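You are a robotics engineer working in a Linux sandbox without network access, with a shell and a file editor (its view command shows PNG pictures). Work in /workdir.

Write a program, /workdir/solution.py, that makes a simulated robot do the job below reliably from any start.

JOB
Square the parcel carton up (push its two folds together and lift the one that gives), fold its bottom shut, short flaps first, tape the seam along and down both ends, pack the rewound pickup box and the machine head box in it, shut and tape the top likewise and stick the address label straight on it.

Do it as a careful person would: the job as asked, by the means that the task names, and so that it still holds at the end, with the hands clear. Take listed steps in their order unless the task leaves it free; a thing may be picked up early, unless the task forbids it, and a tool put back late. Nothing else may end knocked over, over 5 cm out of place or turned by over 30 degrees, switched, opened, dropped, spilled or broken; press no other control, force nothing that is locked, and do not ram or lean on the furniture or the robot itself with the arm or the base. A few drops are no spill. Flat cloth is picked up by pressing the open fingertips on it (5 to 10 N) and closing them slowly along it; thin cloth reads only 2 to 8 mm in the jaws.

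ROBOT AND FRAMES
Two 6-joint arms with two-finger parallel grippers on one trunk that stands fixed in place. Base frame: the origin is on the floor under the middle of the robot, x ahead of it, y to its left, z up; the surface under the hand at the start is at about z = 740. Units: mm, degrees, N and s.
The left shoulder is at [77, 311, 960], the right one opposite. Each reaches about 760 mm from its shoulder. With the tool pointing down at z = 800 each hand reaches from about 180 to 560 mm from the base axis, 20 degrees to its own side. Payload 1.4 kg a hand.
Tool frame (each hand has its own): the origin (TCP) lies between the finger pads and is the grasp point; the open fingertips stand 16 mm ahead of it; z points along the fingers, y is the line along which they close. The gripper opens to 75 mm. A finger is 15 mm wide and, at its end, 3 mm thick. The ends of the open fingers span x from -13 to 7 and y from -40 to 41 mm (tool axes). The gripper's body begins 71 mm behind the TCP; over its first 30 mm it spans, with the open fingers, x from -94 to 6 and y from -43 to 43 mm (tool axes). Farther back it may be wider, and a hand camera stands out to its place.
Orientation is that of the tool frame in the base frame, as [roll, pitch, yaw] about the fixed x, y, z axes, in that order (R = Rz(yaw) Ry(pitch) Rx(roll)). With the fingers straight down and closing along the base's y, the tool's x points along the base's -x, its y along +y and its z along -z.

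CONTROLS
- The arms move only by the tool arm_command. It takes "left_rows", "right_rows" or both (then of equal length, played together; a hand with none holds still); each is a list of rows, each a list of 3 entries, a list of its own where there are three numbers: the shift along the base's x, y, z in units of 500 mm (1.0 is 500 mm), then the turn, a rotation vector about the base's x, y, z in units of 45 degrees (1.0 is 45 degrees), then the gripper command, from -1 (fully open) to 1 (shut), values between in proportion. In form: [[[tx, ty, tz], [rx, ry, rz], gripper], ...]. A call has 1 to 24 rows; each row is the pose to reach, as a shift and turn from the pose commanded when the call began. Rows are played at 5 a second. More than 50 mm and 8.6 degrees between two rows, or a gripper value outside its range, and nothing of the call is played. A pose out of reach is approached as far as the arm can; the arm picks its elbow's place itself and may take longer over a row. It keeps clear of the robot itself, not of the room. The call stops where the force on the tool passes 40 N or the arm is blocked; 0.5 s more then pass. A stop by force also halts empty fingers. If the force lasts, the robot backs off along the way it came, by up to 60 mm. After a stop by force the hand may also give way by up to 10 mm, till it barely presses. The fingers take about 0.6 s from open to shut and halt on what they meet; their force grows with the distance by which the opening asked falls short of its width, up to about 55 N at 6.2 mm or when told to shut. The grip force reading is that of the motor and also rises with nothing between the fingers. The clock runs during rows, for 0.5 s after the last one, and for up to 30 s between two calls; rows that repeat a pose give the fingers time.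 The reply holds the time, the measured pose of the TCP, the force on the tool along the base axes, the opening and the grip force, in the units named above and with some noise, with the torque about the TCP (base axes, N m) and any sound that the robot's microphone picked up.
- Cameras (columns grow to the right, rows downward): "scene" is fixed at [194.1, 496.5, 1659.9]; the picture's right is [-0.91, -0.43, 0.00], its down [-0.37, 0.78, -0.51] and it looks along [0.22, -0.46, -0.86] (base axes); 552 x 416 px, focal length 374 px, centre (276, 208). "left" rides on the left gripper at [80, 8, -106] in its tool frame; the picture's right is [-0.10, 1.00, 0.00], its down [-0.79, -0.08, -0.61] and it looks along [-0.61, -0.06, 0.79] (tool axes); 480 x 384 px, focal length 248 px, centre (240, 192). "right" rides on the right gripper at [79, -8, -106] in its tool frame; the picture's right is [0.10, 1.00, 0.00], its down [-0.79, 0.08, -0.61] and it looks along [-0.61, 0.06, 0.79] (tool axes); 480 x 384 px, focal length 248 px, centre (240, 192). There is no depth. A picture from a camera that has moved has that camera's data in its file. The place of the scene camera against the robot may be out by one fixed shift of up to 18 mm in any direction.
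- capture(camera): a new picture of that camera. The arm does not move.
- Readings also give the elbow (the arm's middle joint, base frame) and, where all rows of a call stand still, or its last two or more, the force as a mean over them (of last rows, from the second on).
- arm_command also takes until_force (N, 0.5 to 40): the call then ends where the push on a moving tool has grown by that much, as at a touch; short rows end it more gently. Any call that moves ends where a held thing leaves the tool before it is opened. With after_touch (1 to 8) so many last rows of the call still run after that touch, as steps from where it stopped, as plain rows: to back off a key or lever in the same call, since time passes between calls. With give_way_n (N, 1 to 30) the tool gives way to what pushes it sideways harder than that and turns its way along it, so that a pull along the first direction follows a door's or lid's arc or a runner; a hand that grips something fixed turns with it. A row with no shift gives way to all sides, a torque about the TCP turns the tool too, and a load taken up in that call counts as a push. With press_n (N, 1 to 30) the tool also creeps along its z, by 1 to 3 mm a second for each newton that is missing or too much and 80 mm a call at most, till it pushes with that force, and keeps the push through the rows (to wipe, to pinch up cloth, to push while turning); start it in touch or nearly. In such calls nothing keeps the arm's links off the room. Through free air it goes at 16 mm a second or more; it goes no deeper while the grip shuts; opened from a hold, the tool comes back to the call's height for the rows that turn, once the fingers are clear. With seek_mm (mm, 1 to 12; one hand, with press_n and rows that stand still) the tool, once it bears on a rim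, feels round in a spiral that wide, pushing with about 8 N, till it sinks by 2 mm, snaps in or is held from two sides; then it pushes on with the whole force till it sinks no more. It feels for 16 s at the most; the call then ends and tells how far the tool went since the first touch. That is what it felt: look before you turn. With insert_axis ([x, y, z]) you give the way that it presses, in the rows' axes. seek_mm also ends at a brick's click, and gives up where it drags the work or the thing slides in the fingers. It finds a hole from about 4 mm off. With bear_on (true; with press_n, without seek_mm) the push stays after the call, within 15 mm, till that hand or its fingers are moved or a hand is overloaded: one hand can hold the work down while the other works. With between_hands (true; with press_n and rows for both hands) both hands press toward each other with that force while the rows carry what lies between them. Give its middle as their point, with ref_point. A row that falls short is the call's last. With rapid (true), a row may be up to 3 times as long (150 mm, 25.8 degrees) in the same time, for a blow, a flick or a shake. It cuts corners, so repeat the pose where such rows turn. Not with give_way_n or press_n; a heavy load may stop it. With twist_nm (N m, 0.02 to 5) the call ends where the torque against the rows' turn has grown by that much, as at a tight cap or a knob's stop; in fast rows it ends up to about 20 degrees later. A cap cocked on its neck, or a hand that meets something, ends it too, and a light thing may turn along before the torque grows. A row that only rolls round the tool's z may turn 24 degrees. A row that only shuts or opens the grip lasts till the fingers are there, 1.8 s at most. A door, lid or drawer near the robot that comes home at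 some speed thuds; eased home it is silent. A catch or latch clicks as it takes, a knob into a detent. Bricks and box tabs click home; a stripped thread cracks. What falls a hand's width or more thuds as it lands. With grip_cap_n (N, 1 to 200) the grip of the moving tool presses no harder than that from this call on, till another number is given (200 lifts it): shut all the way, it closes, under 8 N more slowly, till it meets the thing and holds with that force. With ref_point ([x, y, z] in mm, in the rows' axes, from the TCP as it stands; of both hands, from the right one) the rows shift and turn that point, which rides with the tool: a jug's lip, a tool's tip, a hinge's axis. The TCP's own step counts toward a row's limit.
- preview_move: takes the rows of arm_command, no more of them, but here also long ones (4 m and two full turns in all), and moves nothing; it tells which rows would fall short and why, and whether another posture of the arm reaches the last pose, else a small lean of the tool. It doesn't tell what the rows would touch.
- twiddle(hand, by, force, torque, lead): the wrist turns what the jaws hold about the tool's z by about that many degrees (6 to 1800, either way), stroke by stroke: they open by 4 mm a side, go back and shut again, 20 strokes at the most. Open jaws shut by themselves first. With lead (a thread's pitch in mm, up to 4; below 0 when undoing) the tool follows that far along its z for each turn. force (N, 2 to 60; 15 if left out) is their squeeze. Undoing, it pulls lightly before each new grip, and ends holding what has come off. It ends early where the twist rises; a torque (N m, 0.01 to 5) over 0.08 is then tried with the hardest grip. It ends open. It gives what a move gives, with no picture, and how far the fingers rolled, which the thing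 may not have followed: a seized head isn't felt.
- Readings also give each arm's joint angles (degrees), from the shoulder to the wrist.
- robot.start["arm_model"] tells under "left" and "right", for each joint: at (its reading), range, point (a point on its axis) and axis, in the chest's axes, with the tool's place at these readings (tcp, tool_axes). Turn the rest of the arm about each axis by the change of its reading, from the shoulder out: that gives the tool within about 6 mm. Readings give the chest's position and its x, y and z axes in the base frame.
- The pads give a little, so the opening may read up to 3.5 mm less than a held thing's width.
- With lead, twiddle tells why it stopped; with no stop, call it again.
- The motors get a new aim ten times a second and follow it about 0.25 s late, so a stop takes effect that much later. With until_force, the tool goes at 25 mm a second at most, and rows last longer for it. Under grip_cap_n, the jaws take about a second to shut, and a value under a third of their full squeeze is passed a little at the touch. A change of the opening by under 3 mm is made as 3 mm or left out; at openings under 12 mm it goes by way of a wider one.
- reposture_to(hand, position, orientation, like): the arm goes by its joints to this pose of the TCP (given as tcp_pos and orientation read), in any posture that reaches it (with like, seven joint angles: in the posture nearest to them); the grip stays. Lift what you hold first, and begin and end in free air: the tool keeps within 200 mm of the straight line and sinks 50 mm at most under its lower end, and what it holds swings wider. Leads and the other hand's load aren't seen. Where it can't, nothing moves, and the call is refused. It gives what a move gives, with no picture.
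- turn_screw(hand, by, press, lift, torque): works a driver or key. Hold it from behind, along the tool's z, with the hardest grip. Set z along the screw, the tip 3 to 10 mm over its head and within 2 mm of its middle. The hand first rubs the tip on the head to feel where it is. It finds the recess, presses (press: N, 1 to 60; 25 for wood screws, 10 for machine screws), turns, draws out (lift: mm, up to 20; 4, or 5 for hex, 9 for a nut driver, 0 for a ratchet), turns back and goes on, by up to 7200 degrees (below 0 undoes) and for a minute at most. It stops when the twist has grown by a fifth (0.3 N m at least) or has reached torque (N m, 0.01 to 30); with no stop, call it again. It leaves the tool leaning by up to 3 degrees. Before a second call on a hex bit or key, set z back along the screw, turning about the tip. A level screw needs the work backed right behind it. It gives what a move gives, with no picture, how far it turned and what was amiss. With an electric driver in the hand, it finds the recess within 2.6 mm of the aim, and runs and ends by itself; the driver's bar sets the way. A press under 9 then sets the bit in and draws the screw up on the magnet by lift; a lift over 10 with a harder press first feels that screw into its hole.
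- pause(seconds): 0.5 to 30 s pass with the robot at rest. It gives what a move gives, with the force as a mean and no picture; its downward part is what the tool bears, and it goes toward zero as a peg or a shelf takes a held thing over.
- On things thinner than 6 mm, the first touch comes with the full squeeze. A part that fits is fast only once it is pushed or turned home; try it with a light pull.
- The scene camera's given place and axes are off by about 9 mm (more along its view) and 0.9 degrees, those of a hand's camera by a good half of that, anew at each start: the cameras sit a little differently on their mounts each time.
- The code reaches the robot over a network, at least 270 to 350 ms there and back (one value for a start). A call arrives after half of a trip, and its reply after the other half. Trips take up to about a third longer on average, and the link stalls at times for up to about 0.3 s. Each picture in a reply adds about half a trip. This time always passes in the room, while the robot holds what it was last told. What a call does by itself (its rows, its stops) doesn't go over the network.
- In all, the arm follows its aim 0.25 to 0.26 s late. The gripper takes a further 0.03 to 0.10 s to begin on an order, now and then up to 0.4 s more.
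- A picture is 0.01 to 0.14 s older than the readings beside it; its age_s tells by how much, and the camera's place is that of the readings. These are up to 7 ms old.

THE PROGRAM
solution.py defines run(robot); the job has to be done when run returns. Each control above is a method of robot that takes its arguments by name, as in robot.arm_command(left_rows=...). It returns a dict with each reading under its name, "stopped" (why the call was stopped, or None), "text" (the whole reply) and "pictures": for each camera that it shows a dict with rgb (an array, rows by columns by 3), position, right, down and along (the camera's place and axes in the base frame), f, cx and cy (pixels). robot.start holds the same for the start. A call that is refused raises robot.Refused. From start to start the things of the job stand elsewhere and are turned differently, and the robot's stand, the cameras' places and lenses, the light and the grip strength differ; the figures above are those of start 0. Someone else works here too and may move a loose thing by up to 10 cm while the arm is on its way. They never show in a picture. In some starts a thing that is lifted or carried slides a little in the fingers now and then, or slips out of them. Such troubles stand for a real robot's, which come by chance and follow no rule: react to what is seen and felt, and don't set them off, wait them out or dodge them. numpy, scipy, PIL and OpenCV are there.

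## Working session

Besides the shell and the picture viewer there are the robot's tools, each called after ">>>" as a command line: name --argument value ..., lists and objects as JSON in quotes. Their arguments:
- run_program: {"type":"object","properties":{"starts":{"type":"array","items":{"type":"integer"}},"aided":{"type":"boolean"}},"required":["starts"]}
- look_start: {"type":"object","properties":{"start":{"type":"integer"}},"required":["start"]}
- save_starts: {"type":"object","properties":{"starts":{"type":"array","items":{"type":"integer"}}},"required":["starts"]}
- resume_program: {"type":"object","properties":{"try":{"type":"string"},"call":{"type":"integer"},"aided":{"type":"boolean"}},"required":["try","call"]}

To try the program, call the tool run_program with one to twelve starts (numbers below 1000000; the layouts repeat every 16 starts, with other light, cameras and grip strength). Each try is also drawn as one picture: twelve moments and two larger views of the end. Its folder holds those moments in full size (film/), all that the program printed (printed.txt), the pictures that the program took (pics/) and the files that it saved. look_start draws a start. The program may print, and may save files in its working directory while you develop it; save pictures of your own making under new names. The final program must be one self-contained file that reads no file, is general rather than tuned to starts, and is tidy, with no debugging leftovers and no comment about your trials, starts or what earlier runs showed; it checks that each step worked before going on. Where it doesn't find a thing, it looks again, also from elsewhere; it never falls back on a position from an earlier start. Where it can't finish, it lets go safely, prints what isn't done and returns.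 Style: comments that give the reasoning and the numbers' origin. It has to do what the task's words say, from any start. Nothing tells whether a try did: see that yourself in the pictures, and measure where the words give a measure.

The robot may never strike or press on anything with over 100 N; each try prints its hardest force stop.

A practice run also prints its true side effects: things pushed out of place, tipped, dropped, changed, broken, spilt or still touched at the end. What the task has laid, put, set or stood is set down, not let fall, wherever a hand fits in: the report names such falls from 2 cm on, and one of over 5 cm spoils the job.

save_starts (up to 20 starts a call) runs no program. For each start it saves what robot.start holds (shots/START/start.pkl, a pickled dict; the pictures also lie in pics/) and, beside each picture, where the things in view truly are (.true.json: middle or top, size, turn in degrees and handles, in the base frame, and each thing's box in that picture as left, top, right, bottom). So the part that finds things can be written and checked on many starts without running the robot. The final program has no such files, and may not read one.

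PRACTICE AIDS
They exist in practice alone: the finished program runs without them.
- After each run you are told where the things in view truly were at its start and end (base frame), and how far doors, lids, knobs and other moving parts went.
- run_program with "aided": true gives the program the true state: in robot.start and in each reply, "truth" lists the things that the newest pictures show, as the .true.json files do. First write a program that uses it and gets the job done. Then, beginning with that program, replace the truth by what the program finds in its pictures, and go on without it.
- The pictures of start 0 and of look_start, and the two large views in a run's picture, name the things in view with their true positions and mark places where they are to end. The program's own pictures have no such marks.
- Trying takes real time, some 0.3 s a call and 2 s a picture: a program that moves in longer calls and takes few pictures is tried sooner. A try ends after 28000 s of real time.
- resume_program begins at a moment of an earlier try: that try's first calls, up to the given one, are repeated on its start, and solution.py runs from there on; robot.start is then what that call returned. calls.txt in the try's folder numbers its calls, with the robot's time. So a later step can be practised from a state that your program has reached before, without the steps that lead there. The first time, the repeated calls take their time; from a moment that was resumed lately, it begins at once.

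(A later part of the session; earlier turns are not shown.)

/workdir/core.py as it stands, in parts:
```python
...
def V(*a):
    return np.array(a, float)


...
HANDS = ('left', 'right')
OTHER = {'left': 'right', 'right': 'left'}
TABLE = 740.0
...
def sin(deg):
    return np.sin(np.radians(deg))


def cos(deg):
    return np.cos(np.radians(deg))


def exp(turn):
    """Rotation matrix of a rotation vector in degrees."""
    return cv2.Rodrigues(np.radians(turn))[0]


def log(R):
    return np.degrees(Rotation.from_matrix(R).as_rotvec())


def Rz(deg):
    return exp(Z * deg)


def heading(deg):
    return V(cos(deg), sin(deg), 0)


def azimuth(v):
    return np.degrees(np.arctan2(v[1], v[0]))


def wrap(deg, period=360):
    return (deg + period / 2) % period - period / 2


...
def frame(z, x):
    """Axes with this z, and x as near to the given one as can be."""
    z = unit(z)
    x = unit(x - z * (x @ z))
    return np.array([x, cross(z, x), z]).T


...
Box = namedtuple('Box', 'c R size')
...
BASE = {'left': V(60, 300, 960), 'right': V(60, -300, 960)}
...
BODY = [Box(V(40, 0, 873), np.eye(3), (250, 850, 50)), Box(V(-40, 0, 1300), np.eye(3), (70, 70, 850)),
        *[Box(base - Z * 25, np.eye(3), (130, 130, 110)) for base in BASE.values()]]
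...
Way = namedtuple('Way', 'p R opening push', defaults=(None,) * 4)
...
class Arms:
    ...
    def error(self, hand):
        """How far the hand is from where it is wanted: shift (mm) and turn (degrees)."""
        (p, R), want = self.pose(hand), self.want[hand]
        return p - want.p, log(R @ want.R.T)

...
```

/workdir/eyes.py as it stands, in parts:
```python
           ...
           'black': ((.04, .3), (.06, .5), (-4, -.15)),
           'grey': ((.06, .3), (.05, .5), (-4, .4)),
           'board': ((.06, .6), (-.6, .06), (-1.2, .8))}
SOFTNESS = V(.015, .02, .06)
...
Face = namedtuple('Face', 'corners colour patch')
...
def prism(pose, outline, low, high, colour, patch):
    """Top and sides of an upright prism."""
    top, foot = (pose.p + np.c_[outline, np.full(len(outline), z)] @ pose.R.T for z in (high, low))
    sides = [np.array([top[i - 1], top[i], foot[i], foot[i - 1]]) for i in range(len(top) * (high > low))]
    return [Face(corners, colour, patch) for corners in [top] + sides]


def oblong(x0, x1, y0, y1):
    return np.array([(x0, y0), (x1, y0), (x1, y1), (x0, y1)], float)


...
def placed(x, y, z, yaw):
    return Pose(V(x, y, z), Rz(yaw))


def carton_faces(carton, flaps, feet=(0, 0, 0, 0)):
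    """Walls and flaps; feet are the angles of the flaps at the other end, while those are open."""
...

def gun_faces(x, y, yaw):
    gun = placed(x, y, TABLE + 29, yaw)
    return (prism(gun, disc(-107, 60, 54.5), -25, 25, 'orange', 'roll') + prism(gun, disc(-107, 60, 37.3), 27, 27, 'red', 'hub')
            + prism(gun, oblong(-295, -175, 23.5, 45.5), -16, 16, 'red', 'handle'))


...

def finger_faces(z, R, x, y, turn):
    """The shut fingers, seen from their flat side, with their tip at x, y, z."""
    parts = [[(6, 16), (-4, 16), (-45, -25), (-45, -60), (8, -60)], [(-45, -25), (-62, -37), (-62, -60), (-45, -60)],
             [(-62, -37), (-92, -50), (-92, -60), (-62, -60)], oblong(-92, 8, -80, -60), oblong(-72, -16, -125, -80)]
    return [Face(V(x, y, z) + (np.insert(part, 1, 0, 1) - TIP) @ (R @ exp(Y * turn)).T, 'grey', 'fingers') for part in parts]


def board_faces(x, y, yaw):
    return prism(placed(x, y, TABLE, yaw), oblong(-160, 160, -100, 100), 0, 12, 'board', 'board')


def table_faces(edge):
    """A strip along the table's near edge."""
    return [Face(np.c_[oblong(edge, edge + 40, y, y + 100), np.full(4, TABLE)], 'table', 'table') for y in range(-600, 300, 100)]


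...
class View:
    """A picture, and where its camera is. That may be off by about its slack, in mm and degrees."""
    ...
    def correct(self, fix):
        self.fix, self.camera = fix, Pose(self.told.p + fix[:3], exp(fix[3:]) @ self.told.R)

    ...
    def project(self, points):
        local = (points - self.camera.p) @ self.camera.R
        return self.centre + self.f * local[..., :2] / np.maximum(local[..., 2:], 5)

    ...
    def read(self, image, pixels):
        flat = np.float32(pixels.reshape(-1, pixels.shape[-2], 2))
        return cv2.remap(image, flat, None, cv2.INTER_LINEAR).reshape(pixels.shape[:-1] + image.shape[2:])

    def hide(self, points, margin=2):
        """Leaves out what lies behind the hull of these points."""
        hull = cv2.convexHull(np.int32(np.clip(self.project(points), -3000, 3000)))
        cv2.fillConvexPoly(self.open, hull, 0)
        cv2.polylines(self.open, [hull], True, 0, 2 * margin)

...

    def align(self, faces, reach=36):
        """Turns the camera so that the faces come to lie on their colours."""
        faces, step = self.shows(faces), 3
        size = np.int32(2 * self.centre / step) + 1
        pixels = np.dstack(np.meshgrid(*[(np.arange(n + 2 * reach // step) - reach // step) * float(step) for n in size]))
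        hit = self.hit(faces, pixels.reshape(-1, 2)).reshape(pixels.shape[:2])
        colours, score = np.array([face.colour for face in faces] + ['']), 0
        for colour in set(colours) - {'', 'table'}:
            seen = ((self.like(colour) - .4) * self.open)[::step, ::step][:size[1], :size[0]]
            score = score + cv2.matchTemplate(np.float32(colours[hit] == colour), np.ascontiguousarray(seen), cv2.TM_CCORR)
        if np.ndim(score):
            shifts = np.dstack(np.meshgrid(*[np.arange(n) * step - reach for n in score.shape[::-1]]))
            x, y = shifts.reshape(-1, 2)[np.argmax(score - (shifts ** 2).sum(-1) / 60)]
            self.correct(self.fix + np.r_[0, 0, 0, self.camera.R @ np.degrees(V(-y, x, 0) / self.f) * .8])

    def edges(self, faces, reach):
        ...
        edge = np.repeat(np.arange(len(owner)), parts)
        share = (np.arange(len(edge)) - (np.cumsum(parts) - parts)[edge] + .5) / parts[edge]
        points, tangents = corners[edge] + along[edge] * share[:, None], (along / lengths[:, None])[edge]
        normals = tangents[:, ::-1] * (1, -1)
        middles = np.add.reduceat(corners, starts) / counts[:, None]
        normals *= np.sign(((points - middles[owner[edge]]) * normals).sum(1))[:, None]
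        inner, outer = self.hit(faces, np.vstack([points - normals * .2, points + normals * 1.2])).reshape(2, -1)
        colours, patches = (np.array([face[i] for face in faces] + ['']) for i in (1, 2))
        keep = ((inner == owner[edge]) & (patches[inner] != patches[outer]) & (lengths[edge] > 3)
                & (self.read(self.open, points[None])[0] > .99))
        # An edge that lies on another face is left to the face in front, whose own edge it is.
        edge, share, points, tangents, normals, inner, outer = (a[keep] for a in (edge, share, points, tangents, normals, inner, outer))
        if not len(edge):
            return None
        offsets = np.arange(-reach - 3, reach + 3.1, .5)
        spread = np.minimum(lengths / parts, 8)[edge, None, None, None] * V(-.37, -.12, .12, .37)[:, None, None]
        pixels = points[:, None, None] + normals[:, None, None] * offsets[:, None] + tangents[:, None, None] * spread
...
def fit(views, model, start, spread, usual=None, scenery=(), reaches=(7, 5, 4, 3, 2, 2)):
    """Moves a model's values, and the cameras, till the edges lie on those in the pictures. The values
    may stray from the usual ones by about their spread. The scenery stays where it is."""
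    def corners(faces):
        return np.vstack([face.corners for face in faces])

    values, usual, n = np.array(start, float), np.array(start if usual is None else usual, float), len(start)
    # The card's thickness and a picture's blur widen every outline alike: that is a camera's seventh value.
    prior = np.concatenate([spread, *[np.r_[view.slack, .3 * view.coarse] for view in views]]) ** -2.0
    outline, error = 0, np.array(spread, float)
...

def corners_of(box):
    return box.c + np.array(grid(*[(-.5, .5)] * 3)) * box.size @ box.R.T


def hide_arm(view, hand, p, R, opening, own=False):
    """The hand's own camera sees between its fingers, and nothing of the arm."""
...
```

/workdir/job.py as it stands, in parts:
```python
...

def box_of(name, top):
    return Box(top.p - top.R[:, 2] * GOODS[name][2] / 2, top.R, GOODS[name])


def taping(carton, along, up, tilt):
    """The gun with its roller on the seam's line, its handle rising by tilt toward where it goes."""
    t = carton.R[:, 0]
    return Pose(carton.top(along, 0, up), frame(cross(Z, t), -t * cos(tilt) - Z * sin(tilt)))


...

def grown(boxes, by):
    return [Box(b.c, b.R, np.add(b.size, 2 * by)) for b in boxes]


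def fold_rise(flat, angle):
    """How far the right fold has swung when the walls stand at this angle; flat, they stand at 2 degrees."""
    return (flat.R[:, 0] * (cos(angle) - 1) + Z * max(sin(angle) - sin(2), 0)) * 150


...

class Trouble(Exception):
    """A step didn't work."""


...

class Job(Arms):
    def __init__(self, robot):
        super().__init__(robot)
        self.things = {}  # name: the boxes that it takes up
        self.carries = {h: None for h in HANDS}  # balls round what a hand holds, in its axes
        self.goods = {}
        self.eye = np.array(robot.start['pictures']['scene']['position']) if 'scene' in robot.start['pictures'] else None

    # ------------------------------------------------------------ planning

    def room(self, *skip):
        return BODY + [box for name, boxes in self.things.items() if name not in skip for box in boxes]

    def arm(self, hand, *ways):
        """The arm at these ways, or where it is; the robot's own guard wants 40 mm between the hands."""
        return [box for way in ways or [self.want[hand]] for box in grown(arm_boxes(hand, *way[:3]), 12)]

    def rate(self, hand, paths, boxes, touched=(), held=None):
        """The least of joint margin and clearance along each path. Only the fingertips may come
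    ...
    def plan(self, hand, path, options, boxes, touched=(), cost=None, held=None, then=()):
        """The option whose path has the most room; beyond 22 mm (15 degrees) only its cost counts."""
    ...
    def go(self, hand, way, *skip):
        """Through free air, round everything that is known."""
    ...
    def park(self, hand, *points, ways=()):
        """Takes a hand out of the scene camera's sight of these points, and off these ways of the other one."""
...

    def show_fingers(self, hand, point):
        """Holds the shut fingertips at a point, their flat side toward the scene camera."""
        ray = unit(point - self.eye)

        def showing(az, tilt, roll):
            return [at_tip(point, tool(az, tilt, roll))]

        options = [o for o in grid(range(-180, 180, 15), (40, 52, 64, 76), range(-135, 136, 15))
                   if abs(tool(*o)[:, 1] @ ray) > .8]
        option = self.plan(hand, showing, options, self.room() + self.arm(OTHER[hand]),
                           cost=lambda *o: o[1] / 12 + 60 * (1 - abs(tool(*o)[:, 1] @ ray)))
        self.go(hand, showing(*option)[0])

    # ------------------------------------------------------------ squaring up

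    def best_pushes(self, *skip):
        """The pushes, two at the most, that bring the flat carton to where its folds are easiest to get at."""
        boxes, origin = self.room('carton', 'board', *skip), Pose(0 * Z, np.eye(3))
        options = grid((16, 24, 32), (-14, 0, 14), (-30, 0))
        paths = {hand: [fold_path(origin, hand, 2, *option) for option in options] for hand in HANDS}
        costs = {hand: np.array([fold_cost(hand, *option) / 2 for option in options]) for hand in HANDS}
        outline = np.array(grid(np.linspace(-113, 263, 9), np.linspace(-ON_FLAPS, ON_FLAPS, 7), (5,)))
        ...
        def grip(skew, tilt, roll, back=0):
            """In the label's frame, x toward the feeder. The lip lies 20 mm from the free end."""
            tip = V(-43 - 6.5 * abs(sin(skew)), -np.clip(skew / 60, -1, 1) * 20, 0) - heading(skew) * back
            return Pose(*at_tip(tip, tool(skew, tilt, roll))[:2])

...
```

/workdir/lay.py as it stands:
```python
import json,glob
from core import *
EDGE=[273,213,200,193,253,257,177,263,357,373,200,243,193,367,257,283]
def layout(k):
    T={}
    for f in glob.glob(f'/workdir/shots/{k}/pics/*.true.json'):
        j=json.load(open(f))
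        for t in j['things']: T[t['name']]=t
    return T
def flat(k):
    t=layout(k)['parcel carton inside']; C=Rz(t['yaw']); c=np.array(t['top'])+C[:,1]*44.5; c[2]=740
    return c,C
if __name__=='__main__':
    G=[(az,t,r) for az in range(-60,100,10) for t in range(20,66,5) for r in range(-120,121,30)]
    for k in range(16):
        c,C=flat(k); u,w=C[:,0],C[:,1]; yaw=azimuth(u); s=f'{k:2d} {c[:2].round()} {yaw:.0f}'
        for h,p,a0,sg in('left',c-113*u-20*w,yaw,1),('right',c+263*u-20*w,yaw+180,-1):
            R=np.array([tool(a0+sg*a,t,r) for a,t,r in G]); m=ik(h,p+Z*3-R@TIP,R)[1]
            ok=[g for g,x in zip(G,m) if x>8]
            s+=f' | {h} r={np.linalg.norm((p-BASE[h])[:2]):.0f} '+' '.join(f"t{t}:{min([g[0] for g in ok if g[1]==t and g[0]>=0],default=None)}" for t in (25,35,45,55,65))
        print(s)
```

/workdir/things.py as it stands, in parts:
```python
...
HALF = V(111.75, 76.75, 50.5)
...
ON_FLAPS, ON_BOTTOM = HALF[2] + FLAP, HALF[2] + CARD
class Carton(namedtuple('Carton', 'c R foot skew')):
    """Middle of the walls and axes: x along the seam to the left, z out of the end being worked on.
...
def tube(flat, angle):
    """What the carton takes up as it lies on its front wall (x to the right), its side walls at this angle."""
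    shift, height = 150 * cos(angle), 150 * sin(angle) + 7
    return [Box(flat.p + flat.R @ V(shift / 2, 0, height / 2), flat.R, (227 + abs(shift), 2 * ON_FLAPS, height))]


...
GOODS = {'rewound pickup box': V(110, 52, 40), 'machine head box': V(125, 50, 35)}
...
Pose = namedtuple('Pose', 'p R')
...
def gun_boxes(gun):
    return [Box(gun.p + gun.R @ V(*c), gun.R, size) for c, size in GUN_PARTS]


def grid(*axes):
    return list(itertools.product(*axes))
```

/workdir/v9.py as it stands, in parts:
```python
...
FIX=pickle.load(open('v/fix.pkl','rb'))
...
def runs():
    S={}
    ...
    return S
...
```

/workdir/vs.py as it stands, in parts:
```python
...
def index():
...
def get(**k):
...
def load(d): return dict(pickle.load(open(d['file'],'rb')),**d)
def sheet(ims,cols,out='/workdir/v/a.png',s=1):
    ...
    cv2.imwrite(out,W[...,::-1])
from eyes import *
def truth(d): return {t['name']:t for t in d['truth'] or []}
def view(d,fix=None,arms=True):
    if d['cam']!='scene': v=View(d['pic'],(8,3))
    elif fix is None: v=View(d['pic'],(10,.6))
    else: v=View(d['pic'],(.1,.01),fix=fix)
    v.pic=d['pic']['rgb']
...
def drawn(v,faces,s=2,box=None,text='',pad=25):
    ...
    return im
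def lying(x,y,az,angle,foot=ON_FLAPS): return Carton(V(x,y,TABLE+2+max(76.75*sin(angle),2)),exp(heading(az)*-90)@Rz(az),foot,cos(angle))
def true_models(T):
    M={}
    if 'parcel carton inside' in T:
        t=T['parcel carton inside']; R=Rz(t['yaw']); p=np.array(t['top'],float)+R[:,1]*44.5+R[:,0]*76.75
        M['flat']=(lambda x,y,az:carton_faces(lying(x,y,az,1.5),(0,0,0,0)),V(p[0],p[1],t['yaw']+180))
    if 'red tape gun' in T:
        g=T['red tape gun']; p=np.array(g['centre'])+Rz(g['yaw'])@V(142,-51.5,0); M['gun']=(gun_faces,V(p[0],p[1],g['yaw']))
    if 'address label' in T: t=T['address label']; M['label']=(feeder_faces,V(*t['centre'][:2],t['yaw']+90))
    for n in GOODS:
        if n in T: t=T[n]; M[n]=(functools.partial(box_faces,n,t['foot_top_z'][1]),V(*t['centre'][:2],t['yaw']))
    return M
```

View /workdir/v/a.png

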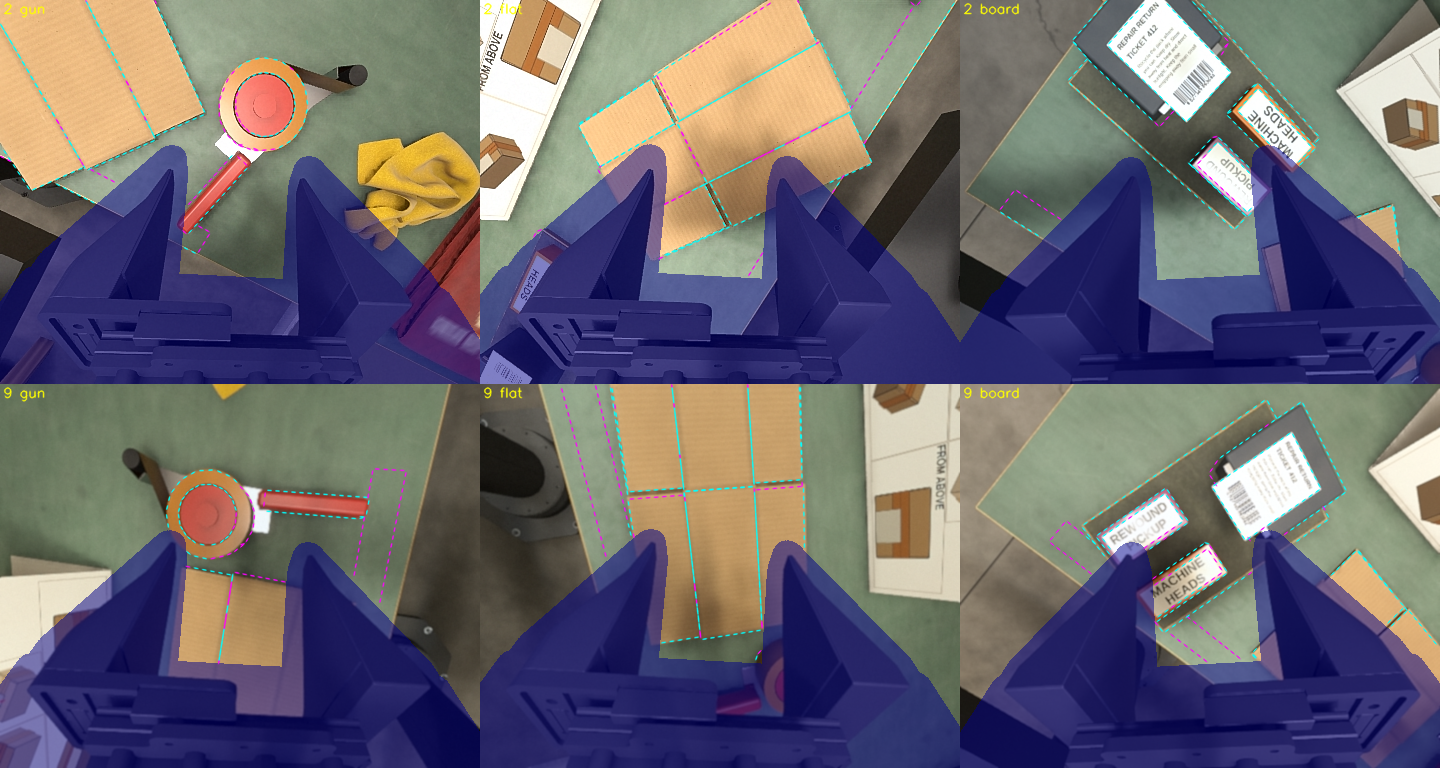

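```bash
cd /workdir; cp job.py old/job15a.py; python - <<'E'
s=open('eyes.py').read()
a=s.index("def finger_faces"); b=s.index("def board_faces")
s=s[:a]+s[b:]
s=s.replace("           'grey': ((.06, .3), (.05, .5), (-4, .4)),\n","")
s=s.replace('''        hull = cv2.convexHull(np.int32(np.clip(self.project(points), -3000, 3000)))
        cv2.fillConvexPoly(self.open, hull, 0)
        cv2.polylines(self.open, [hull], True, 0, 2 * margin)''','''        points = points[(points - self.camera.p) @ self.camera.R[:, 2] > 5]
        if len(points):
            hull = cv2.convexHull(np.int32(np.clip(self.project(points), -3000, 3000)))
            cv2.fillConvexPoly(self.open, hull, 0)
            cv2.polylines(self.open, [hull], True, 0, 2 * margin)''')
s=s.replace("keep = ((inner == owner[edge]) &","keep = ((inner == owner[edge]) & (colours[inner] != '') &")
s=s.replace("def align(self, faces, reach=36)","def align(self, faces, reach=42)")
s=s.replace("def corners_of(box):",'''def seek(views, model, guesses, z, middle, reach, spread, scenery=(), usual=None):
    """The best fit of a thing that lies within reach of a point, from where the last view suggests it."""
    first = views[-1].search(model, guesses, z, middle, reach)[0]
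    before, found = [view.fix for view in views], []
    for start in views[-1].search(model, guesses, z, first, 30)[:3]:
        found.append((fit(views, model, start, spread, usual and [*start[:3], *usual], scenery), [view.fix for view in views]))
        for view, fix in zip(views, before):
            view.correct(fix)
    best, fixes = max(found, key=lambda pair: pair[0].score * (1 + pair[0].outline * np.sign(pair[0].score)))
    for view, fix in zip(views, fixes):
        view.correct(fix)
    return best


def corners_of(box):''')
open('eyes.py','w').write(s)

j=open('job.py').read()
a=j.index("class Trouble(Exception)"); b=j.index("    def show_fingers"); c=j.index("    # ------------------------------------------------------------ squaring up")
planner=j[a:b].replace("class Job(Arms):","class Planner(Arms):\n    \"\"\"Chooses among ways of doing a thing by the room that they leave, and travels round what is known.\"\"\"\n")
planner=planner.replace("        self.goods = {}\n","").replace("    # ------------------------------------------------------------ planning\n\n","")
g0=j.index("def grown(boxes"); g1=j.index("def fold_rise")
grown=j[g0:g1]
j=j[:g0]+j[g1:a]+"class Job(Watcher):\n"+j[c:]
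j=j.replace("from eyes import *","from watch import *")
b0=j.index("def box_of("); b1=j.index("def taping(")
box_of=j[b0:b1]; j=j[:b0]+j[b1:]
open('job.py','w').write(j)
t=open('things.py').read()
t=t.replace("def grid(*axes)",box_of+grown+"def grid(*axes)")
open('things.py','w').write(t)
open('plan.py','w').write("from eyes import *\n\n\n# ---------------------------------------------------------------- planning\n\n"+planner.rstrip()+"\n")
E
cat > watch.py <<'E'
from plan import *


# ---------------------------------------------------------------- finding the things

# How a thing is looked for: its model, the turns that are tried, and the height of its plainest outline.
Looks = namedtuple('Looks', 'model turns z')
ON_BOARD = TABLE + 12
LOOKS = {'carton': Looks(flat_faces, range(-150, -29, 6), TABLE + 7),
         'leaflet': Looks(leaflet_faces, range(-16, 17, 4), TABLE + 130),
         'feeder': Looks(feeder_faces, range(0, 360, 10), TABLE + 87),
         **{name: Looks(functools.partial(box_faces, name, ON_BOARD + size[2]), range(0, 180, 10), ON_BOARD + size[2])
            for name, size in GOODS.items()},
         'board': Looks(board_faces, range(0, 180, 10), ON_BOARD),
         'gun': Looks(gun_faces, range(0, 360, 10), TABLE + 50)}
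LOOSE = 40, 40, 15


def sure(found, mm=12):
    return found.inside > .6 and found.outline > .45 and found.seen > .3 and found.error[:2].max() < mm


def table_edge(views):
    """Where the green begins, going out from the robot."""
    xs, steps = np.arange(120., 500, 2), 0
    for view in views:
        pixels = view.project(np.dstack([*np.meshgrid(xs, np.arange(-600., 300, 8)), np.full((113, len(xs)), TABLE)]))
        green, seen = (view.read(image, pixels) for image in (view.like('table'), view.open))
        steps += ((green[:, 8:] - green[:, :-8]) * seen[:, 8:] * seen[:, :-8]).sum(0)
    return xs[np.argmax(np.convolve(steps, np.ones(5), 'same'))] + 6


def clutter(views, known, edge, around):
    """Boxes round whatever else lies on the table near a point: what no view shows as green."""
    xs, ys = np.arange(edge + 20, 760, 5), np.arange(around[1] - 420, around[1] + 60, 5)
    points = np.dstack([*np.meshgrid(xs, ys), np.full((len(ys), len(xs)), TABLE + 10)])
    green = other = 0
    for view in views:
        for box in grown(known, 12):
            view.hide(corners_of(box))
        seen, like = (view.read(image, view.project(points)) for image in (view.open, view.like('table')))
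        green, other = green + seen * like, other + seen * (1 - like)
    odd = cv2.morphologyEx(np.uint8((other > .5) & (green < .3)), cv2.MORPH_OPEN, np.ones((5, 5)))
    tiles = [points[i:i + 24, j:j + 24][odd[i:i + 24, j:j + 24] > 0] for i in range(0, len(ys), 24) for j in range(0, len(xs), 24)]
    return [Box((tile.min(0) + tile.max(0)) / 2, np.eye(3), np.ptp(tile, axis=0) + (10, 10, 60)) for tile in tiles if len(tile) > 8]


class Watcher(Planner):
    def __init__(self, robot):
        super().__init__(robot)
        self.green, self.fix = {}, None  # each camera's shade of the table; the scene camera's error
        self.landmarks = {}  # name: faces, of the things that haven't been touched since they were seen
        self.goods, self.carton = {}, None

    def view(self, camera):
        picture = self.call('capture', camera=camera)['pictures'][camera]
        if camera == 'scene':
            view = View(picture, (10, .6)) if self.fix is None else View(picture, (.3, .02), self.green[camera], self.fix)
            for box in BODY:
                view.hide(corners_of(box))
        else:
            view = View(picture, (4.5, 2.5), self.green.get(camera))
        self.green[camera] = view.green
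        for hand in HANDS:
            p, R = self.pose(hand)
            hide_arm(view, hand, p, R, self.opening(hand), hand == camera)
            if self.carries[hand]:
                view.hide(p + self.carries[hand][0] @ R.T, 20)
        return view

    def glance(self, hand, target, distance=350, bearing=0):
        """A picture from above, with the target over the shut fingers."""
        side = 1 if hand == 'left' else -1
        place, axes = V(80, 8 * side, -106), frame(V(-.61, -.06 * side, .79), V(-.1 * side, 1, 0)) @ exp(X * 16)
        az = azimuth(target - BASE[hand]) + bearing

        def viewing(dip, far, roll):
            along = heading(az) * cos(dip) - Z * sin(dip)
            R = frame(along, heading(az - 90)) @ Rz(roll) @ axes.T
            return [Way(target - along * far - R @ place, R, 0)]

        option = self.plan(hand, viewing, grid(range(80, 29, -10), (distance, distance - 40), range(0, 360, 15)),
                           self.room() + self.arm(OTHER[hand]), cost=lambda dip, far, roll: (80 - dip) / 5 + (distance - far) / 20)
        self.go(hand, viewing(*option)[0])
        self.grip(hand, 0)  # the picture is older than the readings, so the arm must have come to rest
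        return self.view(hand)

    def scenery(self, *skip):
        return [face for name, faces in self.landmarks.items() if name not in skip for face in faces]

    def survey(self):
        """Finds the things in the scene camera's picture, and then from close by. The hands' cameras
        are where they are read to within 5 mm, so all pictures together also set the scene camera right."""
        for hand in HANDS:
            self.park(hand, *[V(x, y, TABLE + 20) for x in (300, 450, 600) for y in range(-550, 400, 100)])
        views, places = [self.view('scene')], {}
        self.search(views, places)
        wanted = [('right', 'carton'), ('left', 'feeder'), ('right', 'gun')]
        for turn in range(10):
            missing = [('right' if name in ('carton', 'gun', 'leaflet') else 'left', name) for name in LOOKS if name not in places]
            if turn >= len(wanted) and not missing:
                break
            hand, name = wanted[turn] if turn < len(wanted) else missing[turn % len(missing)]
            target = self.expected(name, places)[0]
            if name == 'feeder':
                target = np.mean([self.expected(other, places)[0] for other in ('feeder', 'feeder', *GOODS)], 0)
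            self.make_room(hand, target)
            views.append(self.glance(hand, target + Z * 20, 380, (0, 35, -35)[turn // 3 % 3]))
            self.search(views, places)
        else:
            raise Trouble('not found: ' + ', '.join(name for name in LOOKS if name not in places))
        self.fix = views[0].fix
        known = [box for name, boxes in self.things.items() for box in boxes]
        self.things['clutter'] = clutter(views, known, self.edge, self.gun.p)
        del self.landmarks['carton']

    def make_room(self, hand, point):
        """Parks the other hand if it is near."""
        if np.linalg.norm((self.want[OTHER[hand]].p - point)[:2]) < 380:
            self.park(OTHER[hand], point)

    def expected(self, name, places):
        """Where a thing is or is likely to be, and how far from there to look. The carton lies
        before the robot with the leaflet behind it, the gun to its right and the board to its left."""
        if name in places:
            return V(*places[name][:2], TABLE) - heading(places[name][2]) * 130 * (name == 'gun'), 40
        if name == 'carton' or 'carton' not in places:
            return V(470, -150, TABLE), 330
        flat = V(*places['carton'][:2], TABLE)
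        if name in ('leaflet', 'gun'):
            return flat + (X * 270 if name == 'leaflet' else -Y * 310), 300
        if name == 'feeder' or 'feeder' not in places:
            return flat + V(40, 400, 0), 300
        return V(*places['feeder'][:2], TABLE) - heading(places['feeder'][2]) * (67 if name == 'board' else 150), 120

    def search(self, views, places):
        """Looks in the newest view for what is still missing, and fits everything to all views."""
        view = views[-1]
        if len(views) > 1 and places:
            view.align(self.scenery())
            fit([view], lambda _: [], [0], [1], scenery=self.scenery())
        for name, (model, turns, z) in LOOKS.items():
            if name not in places or len(views) > 1 and name in GOODS:
                middle, reach = self.expected(name, {other: place for other, place in places.items() if other != name})
                found = seek([view], model, grid(turns), z, middle, reach, LOOSE, self.scenery(name))
                self.sighted(name, found)
                if sure(found, 20):
                    places[name], self.landmarks[name] = found.values, model(*found.values)
        if not places:
            return

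        def everything(edge, *values):
            return table_faces(edge) + [face for k, name in enumerate(places) for face in LOOKS[name].model(*values[3 * k:3 * k + 3])]

        start = [table_edge(views), *np.concatenate(list(places.values()))]
        self.edge, *values = fit(views, everything, start, [40, *LOOSE * len(places)], reaches=(6, 4, 3, 2)).values
        self.landmarks['table'] = table_faces(self.edge)
        for name, place in zip(places, np.reshape(values, (-1, 3))):
            places[name] = place
            self.put(name, *place)

    def sighted(self, name, found):
        pass

    def put(self, name, x, y, yaw, z=None):
        """Takes note of where a thing has been seen."""
        model, _, top = LOOKS[name]
        if name in GOODS:
            model, self.goods[name] = functools.partial(box_faces, name, z or top), placed(x, y, z or top, yaw)
            self.things[name] = [box_of(name, self.goods[name])]
        elif name == 'carton':
            self.lay_flat(x, y, yaw, 2)
        elif name == 'gun':
            self.gun = placed(x, y, TABLE + 29, yaw)
            self.things[name] = gun_boxes(self.gun)
        elif name == 'feeder':
            self.label = placed(x, y, top, yaw)
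            self.things[name] = [Box(self.label.p + self.label.R @ V(26, 0, -38), self.label.R, (118, 120, 75))]
        elif name == 'board':
            self.things[name] = [Box(V(x, y, TABLE + 6), Rz(yaw), (320, 200, 12))]
        else:
            lean = frame(Rz(yaw) @ V(96, 0, 262), heading(yaw - 90))
            self.things[name] = [Box(V(x, y, top + 2) + heading(yaw) * 68, lean, (420, 44, 282))]
        self.landmarks[name] = model(x, y, yaw)

    def lay_flat(self, x, y, yaw, angle):
        self.flat, self.angle = Pose(V(x, y, TABLE) - heading(yaw) * HALF[1] * cos(angle), Rz(yaw)), angle
        self.things['carton'] = tube(self.flat, angle)
E
python - <<'E'
s=open('/workdir/eyes.py').read()
s=s.replace("def gun_faces(",'''def lying(x, y, az, angle, foot):
    """The carton on its far wall, its side walls at this angle."""
    return Carton(V(x, y, TABLE + 2 + max(HALF[1] * sin(angle), 2)), exp(heading(az) * -90) @ Rz(az), foot, cos(angle))


def flat_faces(x, y, yaw, angle=1.5):
    return carton_faces(lying(x, y, yaw + 180, angle, ON_FLAPS), (0, 0, 0, 0))


def gun_faces(''')
open('/workdir/eyes.py','w').write(s)
v=open('/workdir/vs.py').read()
v=v.replace("def lying(x,y,az,angle,foot=ON_FLAPS): return Carton(V(x,y,TABLE+2+max(76.75*sin(angle),2)),exp(heading(az)*-90)@Rz(az),foot,cos(angle))\n","")
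v=v.replace("(lambda x,y,az:carton_faces(lying(x,y,az,1.5),(0,0,0,0)),V(p[0],p[1],t['yaw']+180))","(flat_faces,V(p[0],p[1],t['yaw']))")
v+='''
from watch import *
class Fake(Watcher):
    """replays one recorded picture at a time"""
    def __init__(s): s.green={}; s.fix=None; s.landmarks={}; s.goods={}; s.things={}; s.carries={h:None for h in HANDS}; s.carton=None; s.log=[]
    def call(s,name,camera): return {'pictures':{camera:s.d['pic']}}
    def pose(s,h): return s.d['pose'][h]
    def opening(s,h): return s.d['opening'][h]
    def show(s,d): s.d=d; v=s.view(d['cam']); v.pic=d['pic']['rgb']; return v
    def sighted(s,n,f): s.log.append((n,f))
def shot(k):
    import json
    S=pickle.load(open(f'/workdir/shots/{k}/start.pkl','rb'))
    return dict(pic=S['pictures']['scene'],cam='scene',k=k,pose={h:(V(*S[h+'_tcp_pos']),Rotation.from_euler('xyz',S[h+'_orientation'],degrees=True).as_matrix()) for h in HANDS},opening={h:75 for h in HANDS})
def true_places(T):
    M=true_models(T); P={{'flat':'carton','label':'feeder'}.get(n,n):x for n,(m,x) in M.items()}
    if 'olive work board' in T: t=T['olive work board']; P['board']=V(*t['centre'][:2],t['yaw']+90)
    if 'carton leaflet' in T: t=T['carton leaflet']; P['leaflet']=V(*t['centre'][:2],t['yaw']+90)
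    return P
def off(n,a,b): return V(*(a-b)[:2],wrap(a[2]-b[2],180 if n in GOODS or n=='board' else 360))
def Q(f): return f"o{f.outline:.2f} i{f.inside:.2f} s{f.seen:.2f} e{f.error[:2].max():.0f}"
'''
open('/workdir/vs.py','w').write(v)
E
cat > v10.py <<'E'
from vs import *
from v9 import runs
import lay,time,json
np.set_printoptions(precision=0,suppress=True,linewidth=200)
ims=[]
for k,r in sorted(runs().items()):
    D={d['tag']:load(d) for d in get(run=r,k=k,step='survey') if d['tag'] in('survey','gun','flat','board')}
    T=json.load(open(f'known/{k}.json'))
    for d in D.values(): T.update(truth(d))
    P=true_places(T); w=Fake(); views=[]; places={}; t0=time.time()
    for tag in 'survey','flat','board','gun':
        views.append(w.show(D[tag])); w.log=[]; w.search(views,places)
        if tag=='survey': miss=[n[:6]+':'+Q(f) for n,f in w.log if n not in places]
    print(k,f'{time.time()-t0:.0f}s edge {w.edge:.0f}/{lay.EDGE[k]}',*[n[:3]+(str(off(n,places[n],P[n])) if n in P else '?') if n in places else n+' MISSING' for n in LOOKS],miss)
    C=clutter(views,[b for B in w.things.values() for b in B],w.edge,w.gun.p) if 'gun' in places else []
    if k in (0,2,8,9,12,13): ims.append(drawn(views[0],[w.scenery()]+[prism(Pose(b.c,b.R),oblong(-1,1,-1,1)*b.size[:2]/2,0,0,'red','c') for b in C],1,text=str(k)))
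sheet(ims,3)
E
time python v10.py
```

```text
0 5s edge 294/273 car[-3.  1.  0.] leaflet MISSING fee[-3.  2. -0.] rew[-5.  2. -0.] mac[-4.  2. -0.] boa[-7.  3. -0.] gun[-1.  4.  2.] ['leafle:o0.43 i0.78 s1.00 e4', 'board:o0.10 i0.72 s1.00 e36']
1 6s edge 192/213 car[-7.  6. -0.] leaflet MISSING fee[-5.  7. -0.] rew[-6.  7. -0.] mac[-5.  7. -0.] boa[-6.  7. -1.] gun[-8. 11.  1.] ['leafle:o0.40 i0.77 s0.97 e3', 'feeder:o0.76 i0.60 s1.00 e2', 'board:o0.13 i0.97 s1.00 e4']
2 5s edge 195/200 car[-1.  8.  0.] lea[-45.   8.   0.] fee[-3.  6.  1.] rew[-3.  5. -0.] mac[-2.  6.  0.] boa[-3.  6.  0.] gun[-21. -11. -12.] []
3 5s edge 198/193 car[ 1. -1. -0.] leaflet MISSING fee[1. 0. 0.] rew[ 2. -0.  0.] mac[ 1. -0.  0.] boa[ 2. -1.  0.] gun[ 3. -1.  1.] ['leafle:o0.36 i0.78 s0.94 e4']
4 5s edge 243/253 car[-6.  3. -0.] lea[-47.   0.   1.] fee[-6.  4. -0.] rew[-7.  3. -0.] mac[-6.  3. -1.] board MISSING gun[-5.  3.  0.] ['board:o0.19 i0.69 s1.00 e3']
5 5s edge 254/257 car[8. 4. 0.] lea[-31.   3.   0.] fee[7. 5. 0.] rew[ 7.  5. -0.] mac[8. 5. 0.] board MISSING gun[9. 4. 1.] ['board:o0.17 i0.72 s1.00 e11']
6 5s edge 150/177 car[-3.  6.  2.] leaflet MISSING fee[-11.   6.   0.] rew[-13.   5.   0.] mac[-12.   4.   0.] boa[-15.   6.   0.] gun[7. 6. 2.] ['leafle:o0.44 i0.81 s1.00 e4']
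7 5s edge 236/263 car[-13.   8.   0.] leaflet MISSING fee[-11.   6.   0.] rew[-11.   7.   0.] mac[-12.   6.   0.] boa[-12.   9.   0.] gun[-13.   5.   0.] ['leafle:o0.39 i0.77 s1.00 e3']
8 7s edge 354/357 car[ 6.  4. -0.] leaflet MISSING fee[ 4.  1. -0.] rew[6. 0. 1.] mac[ 6.  2. -0.] boa[ 7.  2. -0.] gun[ 4. -3. -1.] ['leafle:o0.35 i0.73 s0.91 e3', 'gun:o0.75 i0.77 s0.29 e14']
9 5s edge 347/373 car[1. 5. 1.] leaflet MISSING fee[-3.  8. -0.] rew[-4.  8.  0.] machine head box MISSING boa[-131.   44.   -0.] gun[3. 6. 2.] ['leafle:o0.43 i0.78 s0.97 e4', 'machin:o0.40 i0.80 s1.00 e2', 'board:o0.15 i0.58 s1.00 e6']
10 7s edge 204/200 car[4. 8. 1.] leaflet MISSING fee[ 3.  4. -1.] rew[ 3.  4. -0.] mac[ 4.  4. -0.] boa[ 1.  5. -0.] gun[2. 3. 1.] ['leafle:o0.41 i0.79 s1.00 e4', 'board:o0.08 i0.70 s1.00 e38', 'gun:o0.75 i0.93 s0.07 e17']
11 5s edge 241/243 car[-7.  0. -0.] leaflet MISSING fee[-6.  3. -0.] rew[-5.  3.  0.] mac[-5.  3.  0.] boa[-6.  1.  0.] gun[-7.  1.  1.] ['leafle:o0.41 i0.74 s0.93 e3', 'board:o0.37 i0.59 s1.00 e6']
12 4s edge 193/193 car[-6. -4. -1.] lea[-45.  -4.  -0.] fee[-5. -2. -0.] rew[-5. -4. -0.] mac[-4. -4. -0.] board MISSING gun[-4. -3.  1.] ['board:o0.12 i0.72 s1.00 e7']
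13 5s edge 347/367 car[-1. -1. -0.] leaflet MISSING fee[ 0.  0. -0.] rew[ 1.  2. -0.] mac[0. 2. 0.] boa[ 1.  1. -0.] gun[-0. -0.  1.] ['leafle:o0.21 i0.75 s0.93 e3', 'board:o0.18 i0.75 s1.00 e6']
14 5s edge 248/257 car[ 1.  4. -0.] leaflet MISSING fee[-1.  3. -0.] rew[ 1.  5. -0.] mac[-1.  4. -0.] boa[ 1.  2. -0.] gun[2. 6. 1.] ['leafle:o0.39 i0.74 s0.93 e3']
15 5s edge 285/283 car[-14.  -3.  -0.] leaflet MISSING fee[-11.  -1.  -1.] rew[-13.  -2.  -1.] mac[-11.  -2.  -0.] boa[-13.  -1.  -1.] gun[-10.   0.   1.] ['leafle:o0.23 i0.73 s0.95 e3']
real	1m23.924s
user	1m33.809s
sys	0m0.252s
```

View /workdir/v/a.png

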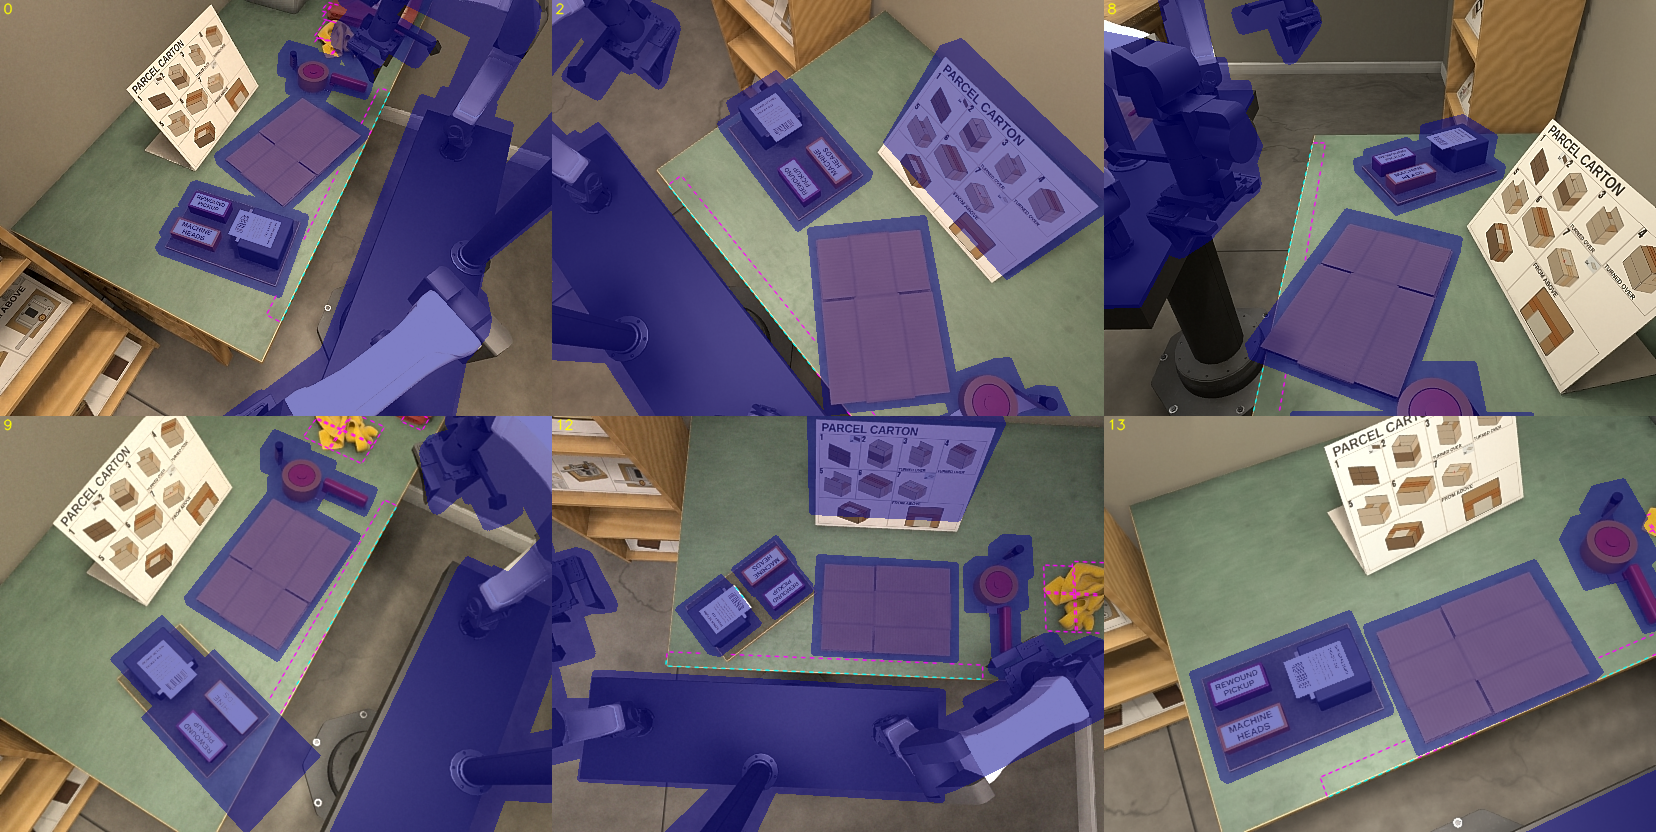

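```bash
cd /workdir; cat > v11.py <<'E'
from vs import *
from v9 import runs,FIX
import json
np.set_printoptions(precision=1,suppress=True,linewidth=200)
def leaf(x,y,yaw,w,d,h,z): return [Face(V(x,y,TABLE+z)+np.array([(0,-w,0),(0,w,0),(d,w,h),(d,-w,h)])@Rz(yaw).T,'white','l')]
ims=[]
for k,r in sorted(runs().items()):
    T=json.load(open(f'known/{k}.json')); D={d['tag']:load(d) for d in get(run=r,k=k,step='survey') if d['tag'] in('survey','gun','flat','board')}
    for d in D.values(): T.update(truth(d))
    P=true_places(T); s=f'{k}'
    G=Rz(P['feeder'][2]); rel=lambda n:(np.r_[P[n][:2]-P['feeder'][:2],0]@G)[:2]
    for n in ('board',*GOODS):
        if n in P: s+=f" {n[:3]}{rel(n)} {wrap(P[n][2]-P['feeder'][2],180):.0f}"
    if 'leaflet' in P:
        v=view(D['survey'],FIX[k]); x=P['leaflet']
        f=fit([v],leaf,[x[0]-45,x[1],x[2],210,96,262,4],[20,20,3,10,20,20,.1],reaches=(10,8,6,4,3,2,2)); s+=f" leaf {f.values-np.r_[x,0,0,0,0]} {Q(f)}"
        if k in(2,6,12): ims.append(drawn(v,[leaf(*f.values)],2,'auto'))
    print(s)
    if k==9:
        M=true_models(T); F=[f for m,x in M.values() for f in m(*x)]
        for t in 'survey','board':
            v=view(D[t],FIX[k]); 
            if t=='board': v.align(F); fit([v],lambda z:F,[0],[1])
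            m,x=M['machine head box']; ims.append(drawn(v,[m(*x)],4,'auto'))
            P_=v.project(np.array([[*x[:2],787]])+np.linspace(-35,35,15)[:,None]*heading(x[2]+90)+heading(x[2])*52); print(v.read(v.tones,P_[None])[0].T.round(2).tolist()) if 0 else 0
print(T['carton leaflet'] if 'carton leaflet' in T else '')
sheet(ims,5)
E
python v11.py
```

```text
0 boa[-67.3   1. ] 0 rew[-155.    46.5] 0 mac[-155.4  -44. ] 0 leaf [-63.3 -20.   -0.3 215.6 132.8 244.4   4. ] o0.75 i0.79 s1.00 e12
1 boa[-66.6   0.2] 0 rew[-154.7   45.7] 0 mac[-154.7  -44.6] 0 leaf [-19.8 -23.    0.3 220.2  89.8 242.8   4. ] o0.53 i0.78 s0.96 e4
2 boa[-66.1  -0.6] 0 rew[-154.5   44.3] 0 mac[-154.2  -45.9] 0 leaf [-24.3   5.1   0.5 217.6  86.3 253.6   4. ] o0.68 i0.80 s1.00 e2
3 boa[-67.1  -0.4] 0 rew[-155.6   44.7] 0 mac[-154.3  -45.9] 0
4 boa[-67.4   0.2] 0 rew[-155.    45.6] 0 mac[-155.2  -44.3] 0 leaf [-17.2  -7.5   0.5 216.1  79.5 252.8   4. ] o0.65 i0.79 s1.00 e3
5 boa[-67.4   0.2] 0 rew[-155.6   45.1] 0 mac[-154.7  -45. ] 0 leaf [-24.  -12.2   0.3 218.2  84.5 253.3   4. ] o0.63 i0.76 s0.96 e3
6 boa[-67.3   1. ] 0 rew[-155.    46.5] 0 mac[-155.4  -44. ] 0 leaf [-14.9  15.8   0.  212.1  79.8 254.3   4. ] o0.52 i0.82 s1.00 e8
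7 boa[-67.6  -0.4] 0 rew[-155.7   44.8] 0 mac[-155.2  -45. ] 0 leaf [-19.5  -6.1   0.2 221.7  91.3 243.4   4. ] o0.61 i0.78 s0.99 e2
8 boa[-67.5   0.8] 0 rew[-154.5   45.9] 0 mac[-155.9  -44. ] 0
9 boa[-67.2  -0.4] 0 rew[-155.    45.4] 0 mac[-155.7  -44.8] 0 leaf [-19.8 -16.6  -0.1 220.2  81.9 255.6   4. ] o0.54 i0.79 s0.96 e5
10 boa[-66.6   0.3] 0 rew[-154.2   45.3] 0 mac[-154.5  -45.1] 0 leaf [-54.3   6.2  -0.4 221.6 137.4 246.5   4. ] o0.71 i0.79 s1.00 e13
11 boa[-66.6  -0.3] 0 rew[-154.6   43.9] 0 mac[-154.1  -45.9] 0 leaf [-22.2 -13.2  -0.1 219.4  80.9 252.1   4. ] o0.53 i0.76 s0.92 e4
12 boa[-67.4   0.3] 0 rew[-154.9   45.9] 0 mac[-155.6  -44.9] 0 leaf [-23.8  -6.3  -0.1 217.2  84.2 255.7   4. ] o0.69 i0.82 s1.00 e3
13 boa[-67.  -0.] 0 rew[-155.   45.] 0 mac[-155.  -45.] 0 leaf [-18.3 -21.8   0.1 222.   80.7 255.7   4. ] o0.45 i0.80 s0.81 e5
14 boa[-67.   -0.2] 0 rew[-154.8   44.3] 0 mac[-155.2  -44.7] 0 leaf [-22.3   1.3   0.4 219.6  84.5 252.5   4. ] o0.58 i0.76 s0.90 e2
15 boa[-66.1   0.5] 0 rew[-154.3   45.9] 0 mac[-154.8  -43.5] 0 leaf [-19.3 -18.6   0.1 222.1  83.4 252.1   4. ] o0.61 i0.76 s0.89 e3
{'name': 'carton leaflet', 'centre': [833.0, 0.0, 873.0], 'size': [420.0, 193.0, 265.0], 'yaw': -86.0, 'tilt': 0, 'foot_top_z': [740.0, 1005.0]}
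```

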